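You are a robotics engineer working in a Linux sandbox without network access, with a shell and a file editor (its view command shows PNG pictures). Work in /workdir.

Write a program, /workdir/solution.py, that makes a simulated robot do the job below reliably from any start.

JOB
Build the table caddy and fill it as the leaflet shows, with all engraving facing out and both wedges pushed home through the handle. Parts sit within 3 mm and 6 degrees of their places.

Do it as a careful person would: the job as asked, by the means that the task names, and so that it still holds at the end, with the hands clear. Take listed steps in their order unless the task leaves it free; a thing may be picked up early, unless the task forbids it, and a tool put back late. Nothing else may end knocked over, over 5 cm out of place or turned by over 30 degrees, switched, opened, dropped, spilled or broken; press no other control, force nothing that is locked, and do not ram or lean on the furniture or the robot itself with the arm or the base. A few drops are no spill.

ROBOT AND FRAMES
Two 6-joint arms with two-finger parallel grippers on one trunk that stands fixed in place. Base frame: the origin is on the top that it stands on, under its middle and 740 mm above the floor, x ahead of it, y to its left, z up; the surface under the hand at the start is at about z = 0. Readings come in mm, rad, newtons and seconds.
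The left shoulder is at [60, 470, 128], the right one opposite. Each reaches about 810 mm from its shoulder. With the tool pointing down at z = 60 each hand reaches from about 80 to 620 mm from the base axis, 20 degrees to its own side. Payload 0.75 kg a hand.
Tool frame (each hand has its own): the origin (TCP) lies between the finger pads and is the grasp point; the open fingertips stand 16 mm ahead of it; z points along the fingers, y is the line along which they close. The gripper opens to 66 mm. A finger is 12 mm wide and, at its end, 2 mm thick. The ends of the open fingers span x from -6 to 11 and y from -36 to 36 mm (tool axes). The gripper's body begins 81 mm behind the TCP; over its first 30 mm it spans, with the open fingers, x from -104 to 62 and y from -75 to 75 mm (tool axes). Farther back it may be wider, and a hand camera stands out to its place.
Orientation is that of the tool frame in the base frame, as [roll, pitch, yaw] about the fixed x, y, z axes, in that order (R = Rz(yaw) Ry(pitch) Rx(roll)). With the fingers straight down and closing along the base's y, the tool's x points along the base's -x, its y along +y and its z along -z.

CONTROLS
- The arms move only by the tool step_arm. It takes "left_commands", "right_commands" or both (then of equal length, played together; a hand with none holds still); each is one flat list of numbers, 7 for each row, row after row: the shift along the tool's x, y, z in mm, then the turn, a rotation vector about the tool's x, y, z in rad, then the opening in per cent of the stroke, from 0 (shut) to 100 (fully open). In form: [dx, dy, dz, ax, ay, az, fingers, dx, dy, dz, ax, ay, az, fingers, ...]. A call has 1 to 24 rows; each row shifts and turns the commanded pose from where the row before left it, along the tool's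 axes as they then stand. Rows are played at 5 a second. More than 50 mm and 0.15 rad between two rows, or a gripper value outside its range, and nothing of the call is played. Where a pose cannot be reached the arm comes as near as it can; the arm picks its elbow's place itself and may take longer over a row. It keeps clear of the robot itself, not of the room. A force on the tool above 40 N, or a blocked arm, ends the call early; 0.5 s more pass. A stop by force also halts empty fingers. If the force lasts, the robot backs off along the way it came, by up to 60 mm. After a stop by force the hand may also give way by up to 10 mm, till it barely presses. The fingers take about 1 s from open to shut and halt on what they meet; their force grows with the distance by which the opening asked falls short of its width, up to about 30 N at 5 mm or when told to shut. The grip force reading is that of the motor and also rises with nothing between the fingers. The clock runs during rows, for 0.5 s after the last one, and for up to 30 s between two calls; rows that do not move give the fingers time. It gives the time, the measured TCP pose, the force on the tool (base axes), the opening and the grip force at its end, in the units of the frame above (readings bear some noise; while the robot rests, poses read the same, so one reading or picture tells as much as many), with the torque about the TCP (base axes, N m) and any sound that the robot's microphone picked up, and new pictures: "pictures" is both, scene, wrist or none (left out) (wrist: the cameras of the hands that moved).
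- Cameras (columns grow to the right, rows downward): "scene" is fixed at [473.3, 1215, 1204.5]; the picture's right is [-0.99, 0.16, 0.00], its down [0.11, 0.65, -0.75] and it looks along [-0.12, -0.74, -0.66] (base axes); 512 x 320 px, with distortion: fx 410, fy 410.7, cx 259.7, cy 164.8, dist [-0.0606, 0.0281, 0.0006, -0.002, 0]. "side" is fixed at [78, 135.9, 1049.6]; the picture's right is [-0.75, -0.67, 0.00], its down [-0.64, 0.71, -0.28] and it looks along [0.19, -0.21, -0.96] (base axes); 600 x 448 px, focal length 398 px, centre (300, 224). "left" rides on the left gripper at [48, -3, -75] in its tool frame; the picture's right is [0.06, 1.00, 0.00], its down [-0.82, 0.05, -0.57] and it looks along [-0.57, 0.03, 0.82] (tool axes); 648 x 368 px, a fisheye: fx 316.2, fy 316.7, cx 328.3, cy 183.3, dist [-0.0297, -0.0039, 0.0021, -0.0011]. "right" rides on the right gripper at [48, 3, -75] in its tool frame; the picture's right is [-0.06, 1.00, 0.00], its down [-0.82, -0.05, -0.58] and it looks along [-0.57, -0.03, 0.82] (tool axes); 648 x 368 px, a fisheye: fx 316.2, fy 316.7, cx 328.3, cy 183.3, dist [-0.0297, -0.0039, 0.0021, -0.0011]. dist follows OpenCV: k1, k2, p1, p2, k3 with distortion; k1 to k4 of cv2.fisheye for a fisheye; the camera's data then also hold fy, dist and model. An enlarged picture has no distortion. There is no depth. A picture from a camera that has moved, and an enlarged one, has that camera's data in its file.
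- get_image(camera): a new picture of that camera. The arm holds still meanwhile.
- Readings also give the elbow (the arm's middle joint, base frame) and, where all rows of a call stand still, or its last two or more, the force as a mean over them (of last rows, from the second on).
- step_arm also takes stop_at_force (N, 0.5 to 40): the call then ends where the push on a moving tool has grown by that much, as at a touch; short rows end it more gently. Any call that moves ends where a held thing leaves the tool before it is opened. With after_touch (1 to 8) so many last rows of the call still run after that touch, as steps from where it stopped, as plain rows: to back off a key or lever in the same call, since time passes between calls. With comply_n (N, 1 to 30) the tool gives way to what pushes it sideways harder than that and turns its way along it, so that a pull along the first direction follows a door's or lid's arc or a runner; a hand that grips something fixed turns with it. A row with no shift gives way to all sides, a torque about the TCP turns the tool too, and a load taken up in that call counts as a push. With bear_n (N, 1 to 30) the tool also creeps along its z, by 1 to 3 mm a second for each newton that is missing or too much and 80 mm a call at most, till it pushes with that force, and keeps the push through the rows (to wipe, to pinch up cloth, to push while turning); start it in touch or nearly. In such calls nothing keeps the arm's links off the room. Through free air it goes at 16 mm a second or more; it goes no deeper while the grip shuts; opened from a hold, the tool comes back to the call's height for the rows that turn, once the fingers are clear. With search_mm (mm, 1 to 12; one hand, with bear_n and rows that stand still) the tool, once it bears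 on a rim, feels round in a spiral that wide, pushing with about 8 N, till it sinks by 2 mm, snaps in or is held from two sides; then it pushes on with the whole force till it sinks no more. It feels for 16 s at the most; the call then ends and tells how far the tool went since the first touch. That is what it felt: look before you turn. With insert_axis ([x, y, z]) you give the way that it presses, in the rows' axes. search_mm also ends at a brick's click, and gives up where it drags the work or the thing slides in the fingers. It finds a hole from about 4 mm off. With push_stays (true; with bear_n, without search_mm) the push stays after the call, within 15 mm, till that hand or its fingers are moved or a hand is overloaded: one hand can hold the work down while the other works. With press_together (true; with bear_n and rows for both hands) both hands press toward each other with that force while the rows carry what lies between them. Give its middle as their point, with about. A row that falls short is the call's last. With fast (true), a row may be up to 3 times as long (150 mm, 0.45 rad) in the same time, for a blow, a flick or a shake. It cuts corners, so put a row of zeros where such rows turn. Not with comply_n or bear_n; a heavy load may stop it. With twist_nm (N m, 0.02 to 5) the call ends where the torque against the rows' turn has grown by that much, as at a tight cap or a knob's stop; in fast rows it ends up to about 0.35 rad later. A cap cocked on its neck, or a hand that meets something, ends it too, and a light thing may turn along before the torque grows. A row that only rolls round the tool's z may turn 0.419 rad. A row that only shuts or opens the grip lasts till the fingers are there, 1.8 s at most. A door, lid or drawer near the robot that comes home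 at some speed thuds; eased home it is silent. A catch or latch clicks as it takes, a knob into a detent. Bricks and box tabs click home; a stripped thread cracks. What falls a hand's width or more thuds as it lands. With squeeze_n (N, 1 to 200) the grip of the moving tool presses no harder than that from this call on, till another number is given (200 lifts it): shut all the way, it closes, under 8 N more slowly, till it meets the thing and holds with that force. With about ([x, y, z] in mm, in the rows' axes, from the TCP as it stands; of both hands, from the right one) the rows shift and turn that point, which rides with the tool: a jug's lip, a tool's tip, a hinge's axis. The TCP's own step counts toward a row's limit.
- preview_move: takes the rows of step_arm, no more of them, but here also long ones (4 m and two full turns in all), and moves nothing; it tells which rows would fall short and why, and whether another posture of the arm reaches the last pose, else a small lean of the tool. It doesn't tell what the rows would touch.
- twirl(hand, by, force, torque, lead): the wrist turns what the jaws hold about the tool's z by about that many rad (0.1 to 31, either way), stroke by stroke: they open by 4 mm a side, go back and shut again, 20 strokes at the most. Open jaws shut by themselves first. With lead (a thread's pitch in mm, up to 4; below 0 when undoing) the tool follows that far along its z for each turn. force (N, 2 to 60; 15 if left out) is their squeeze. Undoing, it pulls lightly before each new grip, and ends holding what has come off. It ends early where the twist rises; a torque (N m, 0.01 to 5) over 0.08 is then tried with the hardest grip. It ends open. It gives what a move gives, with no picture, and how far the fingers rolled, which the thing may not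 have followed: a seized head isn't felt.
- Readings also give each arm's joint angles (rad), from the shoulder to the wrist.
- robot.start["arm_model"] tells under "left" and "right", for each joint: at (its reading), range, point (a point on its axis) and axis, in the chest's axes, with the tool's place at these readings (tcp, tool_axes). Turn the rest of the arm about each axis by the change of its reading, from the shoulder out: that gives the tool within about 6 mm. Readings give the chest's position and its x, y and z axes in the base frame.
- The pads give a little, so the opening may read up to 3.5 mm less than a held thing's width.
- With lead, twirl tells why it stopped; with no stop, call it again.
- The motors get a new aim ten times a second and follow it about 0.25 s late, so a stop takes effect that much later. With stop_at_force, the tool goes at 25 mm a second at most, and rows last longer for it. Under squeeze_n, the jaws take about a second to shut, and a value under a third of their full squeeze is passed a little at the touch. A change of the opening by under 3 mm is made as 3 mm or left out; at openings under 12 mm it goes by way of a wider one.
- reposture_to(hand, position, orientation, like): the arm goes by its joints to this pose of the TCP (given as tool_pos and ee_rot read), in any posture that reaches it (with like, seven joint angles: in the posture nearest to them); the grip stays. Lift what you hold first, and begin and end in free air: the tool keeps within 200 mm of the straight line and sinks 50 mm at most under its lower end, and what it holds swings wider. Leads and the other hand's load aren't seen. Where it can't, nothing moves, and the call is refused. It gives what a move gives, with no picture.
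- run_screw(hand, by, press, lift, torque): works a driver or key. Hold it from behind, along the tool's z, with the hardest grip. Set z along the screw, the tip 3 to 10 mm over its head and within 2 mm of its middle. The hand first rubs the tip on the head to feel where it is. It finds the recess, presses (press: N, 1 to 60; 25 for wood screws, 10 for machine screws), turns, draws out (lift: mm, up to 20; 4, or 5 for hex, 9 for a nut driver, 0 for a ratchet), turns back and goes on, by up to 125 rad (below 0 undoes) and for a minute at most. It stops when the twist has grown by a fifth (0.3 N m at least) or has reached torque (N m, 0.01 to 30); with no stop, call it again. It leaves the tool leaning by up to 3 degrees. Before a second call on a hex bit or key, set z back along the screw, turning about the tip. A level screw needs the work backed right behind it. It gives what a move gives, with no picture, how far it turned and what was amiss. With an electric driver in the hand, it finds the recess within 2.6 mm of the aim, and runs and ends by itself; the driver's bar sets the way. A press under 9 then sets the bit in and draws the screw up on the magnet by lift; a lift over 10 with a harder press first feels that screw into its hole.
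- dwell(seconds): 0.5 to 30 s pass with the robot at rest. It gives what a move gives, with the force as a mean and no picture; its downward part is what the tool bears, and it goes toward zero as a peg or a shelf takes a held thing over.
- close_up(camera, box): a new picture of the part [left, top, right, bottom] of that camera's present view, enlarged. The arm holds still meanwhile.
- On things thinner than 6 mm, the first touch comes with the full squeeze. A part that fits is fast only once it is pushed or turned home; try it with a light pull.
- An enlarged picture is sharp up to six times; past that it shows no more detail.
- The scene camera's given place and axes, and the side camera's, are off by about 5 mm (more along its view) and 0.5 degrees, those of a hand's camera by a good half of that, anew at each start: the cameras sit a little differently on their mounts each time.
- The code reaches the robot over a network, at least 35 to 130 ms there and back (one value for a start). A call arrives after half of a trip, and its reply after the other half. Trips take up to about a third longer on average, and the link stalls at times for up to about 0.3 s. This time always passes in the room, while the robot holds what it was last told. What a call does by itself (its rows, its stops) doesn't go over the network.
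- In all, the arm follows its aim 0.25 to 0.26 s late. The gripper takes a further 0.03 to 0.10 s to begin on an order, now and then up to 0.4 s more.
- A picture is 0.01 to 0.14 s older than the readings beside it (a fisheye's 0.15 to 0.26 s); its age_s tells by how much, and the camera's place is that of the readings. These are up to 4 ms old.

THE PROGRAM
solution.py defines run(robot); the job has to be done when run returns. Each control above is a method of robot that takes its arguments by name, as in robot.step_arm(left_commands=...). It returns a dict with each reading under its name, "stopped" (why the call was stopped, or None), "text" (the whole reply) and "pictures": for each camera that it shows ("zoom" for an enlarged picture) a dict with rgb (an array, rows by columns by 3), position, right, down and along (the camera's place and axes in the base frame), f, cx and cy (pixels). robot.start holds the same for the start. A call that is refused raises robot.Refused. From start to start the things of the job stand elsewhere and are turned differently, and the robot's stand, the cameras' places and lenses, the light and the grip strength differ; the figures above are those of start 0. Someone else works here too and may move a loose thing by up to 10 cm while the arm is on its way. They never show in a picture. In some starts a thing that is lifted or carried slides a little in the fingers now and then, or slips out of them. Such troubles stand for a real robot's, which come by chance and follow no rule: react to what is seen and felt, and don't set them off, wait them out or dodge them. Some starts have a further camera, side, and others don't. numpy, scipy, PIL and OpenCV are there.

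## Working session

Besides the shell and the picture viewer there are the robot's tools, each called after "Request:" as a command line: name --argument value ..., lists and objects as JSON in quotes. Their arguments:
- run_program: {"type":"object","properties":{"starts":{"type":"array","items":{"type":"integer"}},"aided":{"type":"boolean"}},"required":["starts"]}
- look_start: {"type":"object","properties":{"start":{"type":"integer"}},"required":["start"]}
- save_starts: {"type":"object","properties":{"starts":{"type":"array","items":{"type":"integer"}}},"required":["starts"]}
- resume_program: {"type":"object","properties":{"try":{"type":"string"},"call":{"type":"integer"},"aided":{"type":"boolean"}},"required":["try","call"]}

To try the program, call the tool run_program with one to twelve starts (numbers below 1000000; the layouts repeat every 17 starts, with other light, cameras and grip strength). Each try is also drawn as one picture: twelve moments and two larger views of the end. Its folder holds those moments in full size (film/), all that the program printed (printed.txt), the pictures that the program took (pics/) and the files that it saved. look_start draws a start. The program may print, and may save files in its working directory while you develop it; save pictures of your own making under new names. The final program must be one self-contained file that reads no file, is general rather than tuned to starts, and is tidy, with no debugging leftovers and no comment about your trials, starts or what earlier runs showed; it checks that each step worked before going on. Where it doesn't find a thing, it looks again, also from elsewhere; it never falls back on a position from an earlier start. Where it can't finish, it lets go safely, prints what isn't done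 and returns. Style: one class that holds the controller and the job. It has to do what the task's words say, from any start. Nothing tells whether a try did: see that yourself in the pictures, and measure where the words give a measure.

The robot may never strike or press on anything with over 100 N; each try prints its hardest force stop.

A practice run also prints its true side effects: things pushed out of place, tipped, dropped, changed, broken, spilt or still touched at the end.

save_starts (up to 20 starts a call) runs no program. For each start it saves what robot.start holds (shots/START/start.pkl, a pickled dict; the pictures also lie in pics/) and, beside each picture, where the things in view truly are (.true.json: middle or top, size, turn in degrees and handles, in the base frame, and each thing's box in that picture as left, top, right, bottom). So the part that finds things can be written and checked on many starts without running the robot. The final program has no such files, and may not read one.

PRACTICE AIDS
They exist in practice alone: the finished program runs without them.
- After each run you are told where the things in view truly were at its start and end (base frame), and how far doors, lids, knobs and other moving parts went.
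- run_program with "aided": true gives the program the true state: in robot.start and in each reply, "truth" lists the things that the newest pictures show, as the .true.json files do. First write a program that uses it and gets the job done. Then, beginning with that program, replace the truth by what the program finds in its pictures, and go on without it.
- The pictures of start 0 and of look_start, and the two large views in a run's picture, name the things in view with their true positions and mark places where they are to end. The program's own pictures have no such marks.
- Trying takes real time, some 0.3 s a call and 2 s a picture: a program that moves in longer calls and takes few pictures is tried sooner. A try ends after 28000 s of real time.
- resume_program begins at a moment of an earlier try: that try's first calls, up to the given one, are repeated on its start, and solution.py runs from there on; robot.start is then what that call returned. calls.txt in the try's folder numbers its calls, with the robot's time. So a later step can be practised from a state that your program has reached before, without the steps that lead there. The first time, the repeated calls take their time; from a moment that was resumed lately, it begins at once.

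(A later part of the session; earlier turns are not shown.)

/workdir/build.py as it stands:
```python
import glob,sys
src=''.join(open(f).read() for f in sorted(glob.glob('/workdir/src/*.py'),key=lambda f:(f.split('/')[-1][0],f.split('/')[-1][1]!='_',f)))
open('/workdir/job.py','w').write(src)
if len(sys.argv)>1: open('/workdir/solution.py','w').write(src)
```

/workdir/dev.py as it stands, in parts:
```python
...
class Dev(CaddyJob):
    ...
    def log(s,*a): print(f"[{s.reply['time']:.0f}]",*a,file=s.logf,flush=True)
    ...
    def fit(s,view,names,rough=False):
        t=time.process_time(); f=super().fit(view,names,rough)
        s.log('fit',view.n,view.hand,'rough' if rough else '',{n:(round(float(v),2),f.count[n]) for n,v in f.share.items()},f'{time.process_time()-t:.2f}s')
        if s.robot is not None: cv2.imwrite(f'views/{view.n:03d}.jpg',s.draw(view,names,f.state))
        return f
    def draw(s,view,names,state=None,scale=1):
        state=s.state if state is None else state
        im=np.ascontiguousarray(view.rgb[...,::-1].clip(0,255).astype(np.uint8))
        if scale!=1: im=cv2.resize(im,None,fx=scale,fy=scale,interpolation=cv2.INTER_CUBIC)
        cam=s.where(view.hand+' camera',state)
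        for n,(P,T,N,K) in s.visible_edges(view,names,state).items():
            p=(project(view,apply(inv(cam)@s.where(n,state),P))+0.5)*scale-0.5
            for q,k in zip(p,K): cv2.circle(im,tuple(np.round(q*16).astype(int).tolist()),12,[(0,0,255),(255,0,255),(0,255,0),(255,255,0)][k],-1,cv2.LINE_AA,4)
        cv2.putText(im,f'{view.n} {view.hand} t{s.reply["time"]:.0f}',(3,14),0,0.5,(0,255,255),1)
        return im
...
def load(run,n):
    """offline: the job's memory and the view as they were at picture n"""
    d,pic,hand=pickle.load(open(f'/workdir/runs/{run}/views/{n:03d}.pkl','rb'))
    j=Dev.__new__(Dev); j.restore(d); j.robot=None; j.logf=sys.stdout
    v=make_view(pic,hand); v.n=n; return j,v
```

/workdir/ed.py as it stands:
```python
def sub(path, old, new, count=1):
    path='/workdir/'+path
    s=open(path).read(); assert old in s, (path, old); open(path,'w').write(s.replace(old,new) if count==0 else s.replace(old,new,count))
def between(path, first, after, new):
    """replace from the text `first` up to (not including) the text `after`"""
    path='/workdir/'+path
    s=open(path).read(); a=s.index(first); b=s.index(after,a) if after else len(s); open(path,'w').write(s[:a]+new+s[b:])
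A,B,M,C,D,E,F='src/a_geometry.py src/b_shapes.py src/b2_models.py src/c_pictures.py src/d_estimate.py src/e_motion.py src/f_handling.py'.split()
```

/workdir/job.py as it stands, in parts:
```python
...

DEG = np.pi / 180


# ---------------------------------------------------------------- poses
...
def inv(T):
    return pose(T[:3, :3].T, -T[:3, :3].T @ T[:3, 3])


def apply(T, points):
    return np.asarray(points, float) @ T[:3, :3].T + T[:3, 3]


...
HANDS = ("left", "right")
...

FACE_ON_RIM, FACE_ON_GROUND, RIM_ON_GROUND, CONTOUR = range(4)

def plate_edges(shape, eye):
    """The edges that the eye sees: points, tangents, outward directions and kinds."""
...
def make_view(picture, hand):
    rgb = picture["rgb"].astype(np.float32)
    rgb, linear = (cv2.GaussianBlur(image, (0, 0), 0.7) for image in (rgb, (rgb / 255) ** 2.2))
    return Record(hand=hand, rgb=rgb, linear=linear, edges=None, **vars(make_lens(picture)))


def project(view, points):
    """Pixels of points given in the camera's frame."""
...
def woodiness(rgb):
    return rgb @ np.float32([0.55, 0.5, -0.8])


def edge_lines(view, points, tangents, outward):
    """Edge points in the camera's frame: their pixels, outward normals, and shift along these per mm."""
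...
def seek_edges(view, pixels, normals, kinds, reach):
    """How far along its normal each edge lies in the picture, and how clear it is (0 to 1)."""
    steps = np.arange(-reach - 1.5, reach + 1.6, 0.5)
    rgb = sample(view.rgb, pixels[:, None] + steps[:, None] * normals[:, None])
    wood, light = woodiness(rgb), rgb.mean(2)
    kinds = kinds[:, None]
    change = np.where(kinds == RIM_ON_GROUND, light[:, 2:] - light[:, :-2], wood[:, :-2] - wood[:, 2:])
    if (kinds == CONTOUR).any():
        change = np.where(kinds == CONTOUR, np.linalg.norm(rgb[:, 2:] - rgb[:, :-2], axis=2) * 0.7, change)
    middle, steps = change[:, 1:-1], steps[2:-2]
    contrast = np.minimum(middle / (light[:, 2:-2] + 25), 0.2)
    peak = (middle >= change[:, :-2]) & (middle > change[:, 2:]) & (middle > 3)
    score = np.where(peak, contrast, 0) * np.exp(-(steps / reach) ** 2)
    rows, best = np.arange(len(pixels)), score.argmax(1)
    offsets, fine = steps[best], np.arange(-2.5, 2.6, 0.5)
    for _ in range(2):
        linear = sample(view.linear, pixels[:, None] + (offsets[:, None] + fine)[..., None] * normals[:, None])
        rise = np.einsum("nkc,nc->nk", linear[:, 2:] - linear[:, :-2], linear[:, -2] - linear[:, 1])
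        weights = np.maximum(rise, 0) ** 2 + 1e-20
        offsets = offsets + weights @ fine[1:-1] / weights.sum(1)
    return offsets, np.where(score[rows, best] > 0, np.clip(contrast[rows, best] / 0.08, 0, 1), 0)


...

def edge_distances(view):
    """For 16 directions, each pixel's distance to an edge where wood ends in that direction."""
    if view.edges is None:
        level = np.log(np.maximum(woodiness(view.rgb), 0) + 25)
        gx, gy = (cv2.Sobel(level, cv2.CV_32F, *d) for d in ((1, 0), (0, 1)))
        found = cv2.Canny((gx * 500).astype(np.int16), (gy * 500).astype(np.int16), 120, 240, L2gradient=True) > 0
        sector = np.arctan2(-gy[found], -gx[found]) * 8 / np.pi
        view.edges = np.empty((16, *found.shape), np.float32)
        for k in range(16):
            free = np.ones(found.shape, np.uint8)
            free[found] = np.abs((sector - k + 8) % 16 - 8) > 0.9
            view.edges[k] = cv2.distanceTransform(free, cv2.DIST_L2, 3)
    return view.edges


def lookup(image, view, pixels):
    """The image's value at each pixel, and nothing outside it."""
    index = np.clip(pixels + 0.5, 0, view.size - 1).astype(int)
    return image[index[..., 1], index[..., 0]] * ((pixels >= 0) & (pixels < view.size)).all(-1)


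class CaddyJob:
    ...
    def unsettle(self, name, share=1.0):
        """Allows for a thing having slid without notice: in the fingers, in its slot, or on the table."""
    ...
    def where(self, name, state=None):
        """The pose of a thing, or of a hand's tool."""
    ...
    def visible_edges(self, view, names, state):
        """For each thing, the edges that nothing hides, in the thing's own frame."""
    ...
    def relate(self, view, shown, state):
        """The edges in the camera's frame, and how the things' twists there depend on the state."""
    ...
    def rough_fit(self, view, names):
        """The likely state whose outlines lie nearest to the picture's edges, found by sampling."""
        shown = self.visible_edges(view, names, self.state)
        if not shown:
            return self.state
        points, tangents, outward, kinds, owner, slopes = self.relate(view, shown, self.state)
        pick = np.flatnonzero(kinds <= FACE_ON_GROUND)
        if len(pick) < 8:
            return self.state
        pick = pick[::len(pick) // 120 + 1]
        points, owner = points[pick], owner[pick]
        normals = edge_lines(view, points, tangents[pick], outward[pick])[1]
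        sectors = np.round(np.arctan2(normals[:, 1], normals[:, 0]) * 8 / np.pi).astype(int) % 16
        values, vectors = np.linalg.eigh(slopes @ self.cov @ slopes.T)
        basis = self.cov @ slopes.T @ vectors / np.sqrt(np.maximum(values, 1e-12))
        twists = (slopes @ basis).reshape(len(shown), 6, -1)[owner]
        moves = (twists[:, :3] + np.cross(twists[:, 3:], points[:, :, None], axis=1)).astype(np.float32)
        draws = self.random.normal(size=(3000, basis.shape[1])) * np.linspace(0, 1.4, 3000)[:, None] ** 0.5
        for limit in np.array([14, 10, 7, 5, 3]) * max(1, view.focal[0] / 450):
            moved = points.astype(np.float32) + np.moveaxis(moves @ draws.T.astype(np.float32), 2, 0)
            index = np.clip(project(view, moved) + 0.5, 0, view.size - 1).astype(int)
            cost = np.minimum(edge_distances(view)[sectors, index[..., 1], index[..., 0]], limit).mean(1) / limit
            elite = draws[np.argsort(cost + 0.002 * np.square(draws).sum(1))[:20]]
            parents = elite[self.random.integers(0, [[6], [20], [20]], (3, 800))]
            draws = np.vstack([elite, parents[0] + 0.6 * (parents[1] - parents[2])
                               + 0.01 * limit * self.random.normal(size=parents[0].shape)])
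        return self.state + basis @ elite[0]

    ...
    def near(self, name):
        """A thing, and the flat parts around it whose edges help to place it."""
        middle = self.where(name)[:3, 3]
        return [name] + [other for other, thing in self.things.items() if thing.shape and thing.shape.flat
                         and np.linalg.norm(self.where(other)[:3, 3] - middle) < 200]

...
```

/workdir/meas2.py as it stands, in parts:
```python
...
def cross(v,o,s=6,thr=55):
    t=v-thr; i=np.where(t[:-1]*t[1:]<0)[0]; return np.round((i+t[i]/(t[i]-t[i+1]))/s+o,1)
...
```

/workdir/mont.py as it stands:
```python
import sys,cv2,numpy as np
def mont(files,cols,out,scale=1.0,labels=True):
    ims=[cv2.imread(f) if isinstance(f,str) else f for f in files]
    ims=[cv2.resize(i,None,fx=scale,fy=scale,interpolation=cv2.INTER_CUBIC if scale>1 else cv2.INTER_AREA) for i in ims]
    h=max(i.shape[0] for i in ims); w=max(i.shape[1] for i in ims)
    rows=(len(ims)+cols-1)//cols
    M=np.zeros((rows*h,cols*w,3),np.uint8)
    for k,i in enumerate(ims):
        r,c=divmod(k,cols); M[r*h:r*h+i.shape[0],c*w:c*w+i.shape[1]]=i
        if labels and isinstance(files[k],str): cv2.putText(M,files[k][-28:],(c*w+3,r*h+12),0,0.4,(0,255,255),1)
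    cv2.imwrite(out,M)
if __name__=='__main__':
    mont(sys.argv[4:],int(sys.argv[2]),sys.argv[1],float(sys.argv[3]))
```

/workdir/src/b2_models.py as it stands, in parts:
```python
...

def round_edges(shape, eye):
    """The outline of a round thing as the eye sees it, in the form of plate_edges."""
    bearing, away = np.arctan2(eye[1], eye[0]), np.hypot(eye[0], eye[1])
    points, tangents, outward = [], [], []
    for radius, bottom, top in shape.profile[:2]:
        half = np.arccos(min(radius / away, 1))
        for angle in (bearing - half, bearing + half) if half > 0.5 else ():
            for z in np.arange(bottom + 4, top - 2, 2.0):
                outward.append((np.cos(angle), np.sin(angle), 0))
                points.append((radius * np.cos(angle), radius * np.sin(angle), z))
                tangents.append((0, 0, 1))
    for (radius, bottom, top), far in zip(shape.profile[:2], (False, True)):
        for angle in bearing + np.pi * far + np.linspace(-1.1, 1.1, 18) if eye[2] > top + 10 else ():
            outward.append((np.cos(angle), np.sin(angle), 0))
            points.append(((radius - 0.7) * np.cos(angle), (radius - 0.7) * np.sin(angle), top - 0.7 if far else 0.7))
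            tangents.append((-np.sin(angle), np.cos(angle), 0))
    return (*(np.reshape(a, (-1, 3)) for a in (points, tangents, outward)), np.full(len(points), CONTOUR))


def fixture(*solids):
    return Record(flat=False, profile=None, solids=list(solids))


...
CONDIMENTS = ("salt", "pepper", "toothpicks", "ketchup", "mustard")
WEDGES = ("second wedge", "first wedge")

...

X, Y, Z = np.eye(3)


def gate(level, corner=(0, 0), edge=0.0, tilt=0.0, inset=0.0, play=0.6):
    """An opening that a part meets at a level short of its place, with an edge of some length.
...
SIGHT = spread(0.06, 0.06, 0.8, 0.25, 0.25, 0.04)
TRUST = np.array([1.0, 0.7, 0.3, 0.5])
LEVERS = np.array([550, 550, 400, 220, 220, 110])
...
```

```bash
cd /workdir && awk '/GRASP tooth/,/ENTER tooth/' runs/036_start12/log.txt | grep -E 'fit|opening|watch' | sed -E "s/'(base|handle|deck|[a-z]+ (long wall|end wall|wedge)|plaque)': \([0-9., ]+\),? ?//g" | cut -c1-100 | uniq | head -16; echo;  awk '/GRASP tooth/,/Error/' runs/036_start3/log.txt | grep -E 'fit|opening|watch' | sed -E "s/'(base|handle|deck|[a-z]+ (long wall|end wall|wedge)|plaque)': \([0-9., ]+\),? ?//g" | cut -c1-100 | uniq | head -16
```

```text
[1368] fit 243 right rough {'toothpicks': (0.49, 111)} 0.05s
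[1368] fit 243 right rough {'toothpicks': (0.6, 107)} 0.05s
[1368] fit 243 right rough {} 0.01s
[1380] opening 25.9 12.8
[1392] watch left (-140, 50, 320) True got -140 52 311
[1392] fit 244 right rough {'toothpicks': (0.4, 98)} 0.37s
[1392] fit 244 right rough {'toothpicks': (0.56, 90)} 0.23s
[1392] fit 244 right rough {} 0.20s
[1392] fit 244 right rough {} 0.23s
[1392] fit 245 left rough {'toothpicks': (0.2, 82)} 0.45s
[1392] fit 245 left rough {'toothpicks': (0.67, 75)} 0.34s
[1392] fit 245 left rough {'toothpicks': (0.56, 77)} 0.34s
[1404] watch left (-50, 50, 320) True got -20 43 298
[1404] fit 246 right  {'toothpicks': (0.59, 88)} 0.17s
[1404] fit 246 right rough {'toothpicks': (0.92, 88)} 0.42s
[1404] fit 246 right rough {'toothpicks': (0.9, 88)} 0.27s

[1136] fit 213 right rough {'toothpicks': (0.34, 112)} 0.04s
[1136] fit 213 right rough {'toothpicks': (0.31, 112)} 0.04s
[1136] fit 213 right rough {} 0.00s
[1147] opening 25.2 16.6
[1161] watch left (-140, 50, 320) True got -147 53 320
[1161] fit 214 right rough {'toothpicks': (0.47, 95)} 0.31s
[1161] fit 214 right rough {'toothpicks': (0.49, 94)} 0.23s
[1161] fit 214 right rough {} 0.20s
[1161] fit 214 right rough {} 0.19s
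[1161] fit 215 left rough {'toothpicks': (0.16, 74)} 0.39s
[1161] fit 215 left rough {'toothpicks': (0.31, 77)} 0.32s
[1161] fit 215 left rough {} 0.27s
[1172] watch left (-50, 50, 320) True got -38 50 298
[1172] fit 216 right rough {'toothpicks': (0.45, 97)} 0.61s
[1172] fit 216 right rough {'toothpicks': (0.58, 93)} 0.35s
[1172] fit 216 right rough {'toothpicks': (0.42, 97)} 0.21s
```

```bash
cd /workdir && python3 - <<'EOF'
from dev import *
from mont import mont
ims=[]
for run,n,name,half in (('036_start12',243,'toothpicks',200),('036_start12',245,'toothpicks',130),('036_start12',246,'toothpicks',260),('036_start12',247,'toothpicks',130),('036_start3',213,'toothpicks',200),('036_start3',215,'toothpicks',130),('036_start3',216,'toothpicks',260),('036_start3',217,'toothpicks',130)):
    j,v=load(run,n); S=320/(2*half); dr=j.draw(v,[name],scale=S)
    p=(project(v,apply(inv(j.where(v.hand+' camera'))@j.where(name),[0,0,40]))+.5)*S
    ims.append(cv2.getRectSubPix((255*(dr/255)**.7).astype(np.uint8),(320,320),tuple(p.tolist())))
mont(ims,4,'v/a.png',1)
EOF
```

```text
(no output)
```

View /workdir/v/a.png

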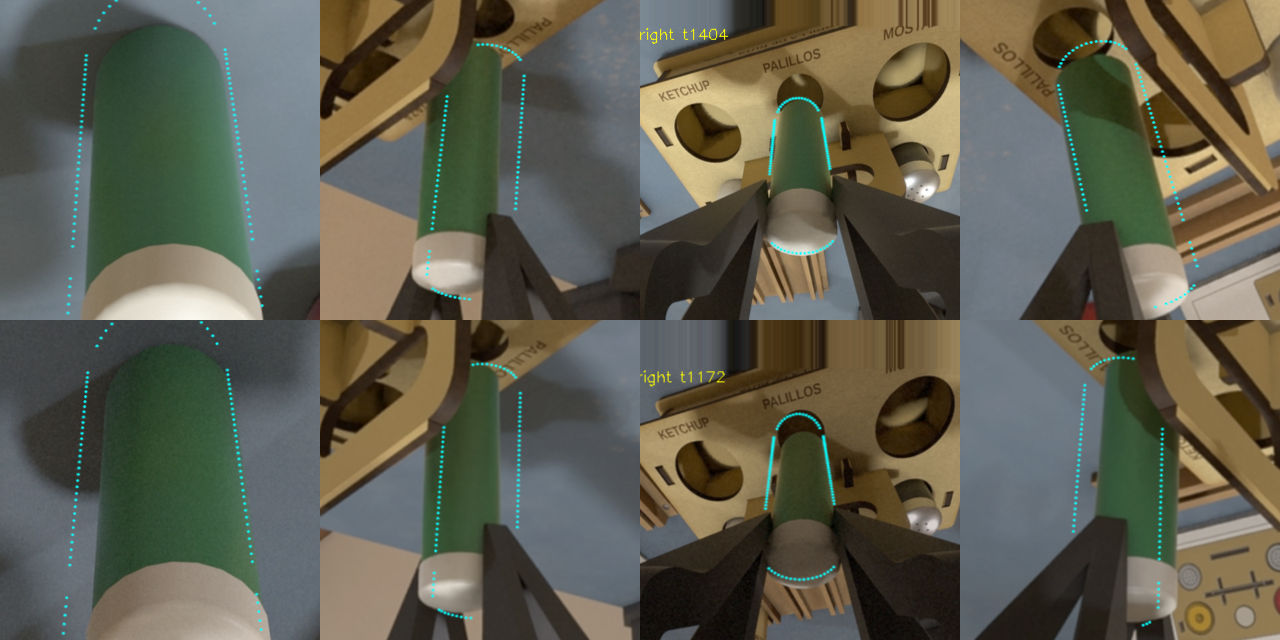

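```bash
cd /workdir && python3 - <<'EOF'
import json
t=json.load(open('/workdir/shots/0/pics/000_side.true.json')) if __import__('os').path.exists('/workdir/shots/0/pics/000_side.true.json') else None
import glob
if t is None: t=json.load(open(glob.glob('/workdir/shots/0/**/*side*true.json',recursive=True)[0]))
for x in (t if isinstance(t,list) else t['things']): print(x['name'],x.get('size'),x.get('handles',''))
EOF
python3 - <<'EOF'
from ed import *
between(C,'def edge_distances','def lookup','''def edge_distances(view, tint):
    """For 16 directions, each pixel's distance to an edge where a tint, or else wood, ends in that direction."""
    if tint not in view.edges:
        level = np.log(view.rgb + 12) @ np.float32(tint) if tint else np.log(np.maximum(woodiness(view.rgb), 0) + 25)
        gx, gy = (cv2.Sobel(level, cv2.CV_32F, *d) for d in ((1, 0), (0, 1)))
        found = cv2.Canny((gx * 500).astype(np.int16), (gy * 500).astype(np.int16), 120, 240, L2gradient=True) > 0
        sector = np.arctan2(-gy[found], -gx[found]) * 8 / np.pi
        view.edges[tint] = np.empty((16, *found.shape), np.float32)
        for k in range(16):
            free = np.ones(found.shape, np.uint8)
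            free[found] = np.abs((sector - k + 8) % 16 - 8) > 0.9
            view.edges[tint][k] = cv2.distanceTransform(free, cv2.DIST_L2, 3)
    return view.edges[tint]


''')
sub(C,'edges=None','edges={}')
sub(C,'if (kinds == CONTOUR).any():','if (kinds >= BODY).any():'); sub(C,'np.where(kinds == CONTOUR,','np.where(kinds >= BODY,')
sub(B,'FACE_ON_RIM, FACE_ON_GROUND, RIM_ON_GROUND, CONTOUR = range(4)','FACE_ON_RIM, FACE_ON_GROUND, RIM_ON_GROUND, BODY, CAP = range(5)')
sub(M,'TRUST = np.array([1.0, 0.7, 0.3, 0.5])','TRUST = np.array([1.0, 0.7, 0.3, 0.5, 0.25])')
between(M,'def round_edges','def fixture','''def round_edges(shape, eye):
    """The outline of a round thing as the eye sees it, in the form of plate_edges."""
    bearing, away = np.arctan2(eye[1], eye[0]), np.hypot(eye[0], eye[1])
    edges = []
    for (radius, bottom, top), kind in zip(shape.profile, (BODY, CAP)):
        half = np.arccos(min(radius / away, 1))
        for angle in (bearing - half, bearing + half) if half > 0.5 else ():
            out = np.array([np.cos(angle), np.sin(angle), 0])
            edges += [(*radius * out + z * Z, *Z, *out, kind) for z in np.arange(bottom + 4, top - 2, 2.0)]
        middle, z = (bearing, bottom + 0.7) if kind == BODY else (bearing + np.pi, top - 0.7)
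        for angle in middle + np.linspace(-1.1, 1.1, 18) if eye[2] > top + 10 else ():
            out = np.array([np.cos(angle), np.sin(angle), 0])
            edges.append((*(radius - 0.7) * out + z * Z, *np.cross(Z, out), *out, kind))
    edges = np.reshape(edges, (-1, 10))
    return edges[:, :3], edges[:, 3:6], edges[:, 6:9], edges[:, 9].astype(int)


''')
sub(M,'X, Y, Z = np.eye(3)\n\n\n','')
sub(A,'DEG = np.pi / 180\n','DEG = np.pi / 180\nX, Y, Z = np.eye(3)\n')
sub(M,'WEDGES = (','''TINTS = {"salt": (0.5, 0, 0.5), "pepper": (-0.4, -0.4, -0.2), "toothpicks": (-1.2, 2, -0.8), "ketchup": (1, -1, 0),
         "mustard": (0, 1, -1)}
WEDGES = (''')
sub(D,'''        pick = np.flatnonzero(kinds <= FACE_ON_GROUND)
        if len(pick) < 8:
            return self.state
        pick = pick[::len(pick) // 120 + 1]
''','''        usable = [np.flatnonzero((owner == k) & np.isin(kinds, (FACE_ON_RIM, FACE_ON_GROUND, BODY)))
                  for k in range(len(shown))]
        total = sum(map(len, usable))
        if total < 8:
            return self.state
        pick = np.concatenate([index[::min(total // 120, len(index) // 25) + 1] for index in usable])
        tints = list(dict.fromkeys(TINTS.get(name) for name in shown))
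        maps = np.vstack([edge_distances(view, tint) for tint in tints])
''')
sub(D,'''.astype(int) % 16
''','''.astype(int) % 16
        sectors += 16 * np.array([tints.index(TINTS.get(name)) for name in shown])[owner]
''')
sub(D,'edge_distances(view)[sectors,','maps[sectors,')
sub('dev.py','(0,255,0),(255,255,0)]','(0,255,0),(255,255,0),(255,128,0)]')
EOF
python3 build.py; cat > t.py <<'EOF'
from dev import *
import glob,collections
acc=collections.defaultdict(list)
for run in ('036_start12','036_start3'):
  for f in sorted(glob.glob(f'runs/{run}/views/*.pkl'))[185:]:
    n=int(f[-7:-4]); j,v=load(run,n); j.log=lambda *a:None
    held=[c for c in CONDIMENTS if c in j.things and j.things[c].parent in HANDS]
    if not held or len(acc[held[0],run,v.hand])>=3: continue
    c=held[0]; j.unsettle(c,1); names=j.near('base')+[c]; fit=j.fit(v,names,True)
    if c not in fit.share: continue
    acc[c,run,v.hand].append(1)
    sh=j.visible_edges(v,[c],fit.state); P,T,N,K,o,_=j.relate(v,sh,fit.state); px,nr,g=edge_lines(v,P,T,N); off,cl=seek_edges(v,px,nr,K,6)
    mm=off/np.einsum('ni,ni->n',g,N); side=np.abs(sh[c][1][:,2])>.5
    gr=[(K==k)&(side==s)&(cl>.3) for k in (BODY,CAP) for s in (True,False)]
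    print(run[4:],n,c,v.hand,round(fit.share[c],2),'body side/foot cap side/top',[round(float(np.mean(np.clip(mm[m],-3,3))),1) if m.sum()>3 else None for m in gr],(inv(j.where(c,fit.state))@j.where('right',fit.state))[:3,3].round(1))
EOF
python3 t.py | awk 'NR%2==1'
```

```text
caddy base [212.0, 132.0, 10.0] 
caddy end wall [118.0, 64.0, 6.0] 
engraved caddy wall [185.0, 58.0, 6.0] 
caddy end wall [118.0, 64.0, 6.0] 
engraved caddy wall [185.0, 58.0, 6.0] 
caddy handle [185.0, 133.0, 6.0] 
ketchup bottle [42.0, 42.0, 146.0] 
mustard bottle [42.0, 42.0, 146.0] 
salt shaker [34.0, 34.0, 88.0] 
pepper shaker [34.0, 34.0, 88.0] 
toothpick dispenser [27.0, 27.0, 87.0] 
caddy deck [212.0, 132.0, 6.0] 
caddy wedge [36.0, 32.0, 6.0] 
menu plaque [55.0, 112.0, 6.0] 
caddy leaflet [420.0, 193.0, 265.0] 
start12 210 salt right 0.89 body side/foot cap side/top [-0.1, 0.1, 0.1, None] [-3.3 -2.6 81.6]
start12 212 salt right 0.89 body side/foot cap side/top [-0.0, 0.1, 0.1, -0.2] [-3.3 -2.6 81.7]
start12 214 salt right 0.89 body side/foot cap side/top [-0.0, 0.1, 0.1, -0.4] [-3.3 -2.7 81.9]
start12 224 pepper right 0.77 body side/foot cap side/top [0.7, 0.1, None, 0.9] [-2.   3.  77.6]
start12 226 pepper right 0.75 body side/foot cap side/top [0.5, 0.2, None, -0.0] [-2.1  3.2 75.9]
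start12 228 pepper right 0.72 body side/foot cap side/top [0.2, 0.2, None, 0.3] [-1.8  2.7 76.1]
start12 244 toothpicks right 0.87 body side/foot cap side/top [-0.2, 0.1, None, -0.1] [ 2.   9.4 83.4]
start12 246 toothpicks right 0.93 body side/foot cap side/top [-0.1, 0.2, None, -0.4] [ 1.9  7.8 88.1]
start12 248 toothpicks right 0.93 body side/foot cap side/top [-0.1, 0.1, None, 0.0] [ 2.5 11.1 84.1]
start12 344 ketchup right 0.97 body side/foot cap side/top [-0.1, 0.2, 0.2, 0.2] [-0.6  1.4 87.4]
start12 346 ketchup right 0.96 body side/foot cap side/top [-0.1, 0.4, 0.2, 0.3] [-0.6  1.4 87.4]
start12 348 ketchup right 0.98 body side/foot cap side/top [-0.0, 0.2, 0.2, 0.3] [-0.6  1.4 87.3]
start12 364 mustard right 0.91 body side/foot cap side/top [-0.0, 0.1, 0.1, 1.0] [ 0.9  1.4 92.1]
start12 366 mustard right 0.92 body side/foot cap side/top [-0.0, 0.1, 0.2, None] [ 1.   1.4 91.9]
start12 368 mustard right 0.96 body side/foot cap side/top [-0.1, 0.2, 0.0, 0.4] [ 1.1  1.6 89. ]
start3 186 salt right 0.94 body side/foot cap side/top [-0.0, None, 0.1, 0.1] [ 4.1  4.4 78.7]
start3 188 salt right 0.84 body side/foot cap side/top [-0.1, None, 0.2, 0.2] [ 4.   4.4 83.4]
start3 190 salt right 0.95 body side/foot cap side/top [None, None, 0.0, 0.2] [ 3.8  4.1 78.3]
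start3 196 pepper right 0.85 body side/foot cap side/top [0.5, -0.1, None, 0.4] [-2.   1.2 79. ]
start3 198 pepper right 0.73 body side/foot cap side/top [0.6, 0.0, -0.3, -1.0] [-2.3  1.9 75.4]
start3 200 pepper right 0.76 body side/foot cap side/top [0.4, -0.3, -0.7, -0.4] [-2.3  1.3 77.9]
start3 214 toothpicks right 0.9 body side/foot cap side/top [-0.1, 0.0, None, 1.0] [ 1.1  6.4 83.6]
start3 216 toothpicks right 0.93 body side/foot cap side/top [-0.1, 0.0, None, 0.7] [ 1.   6.3 83.7]
```

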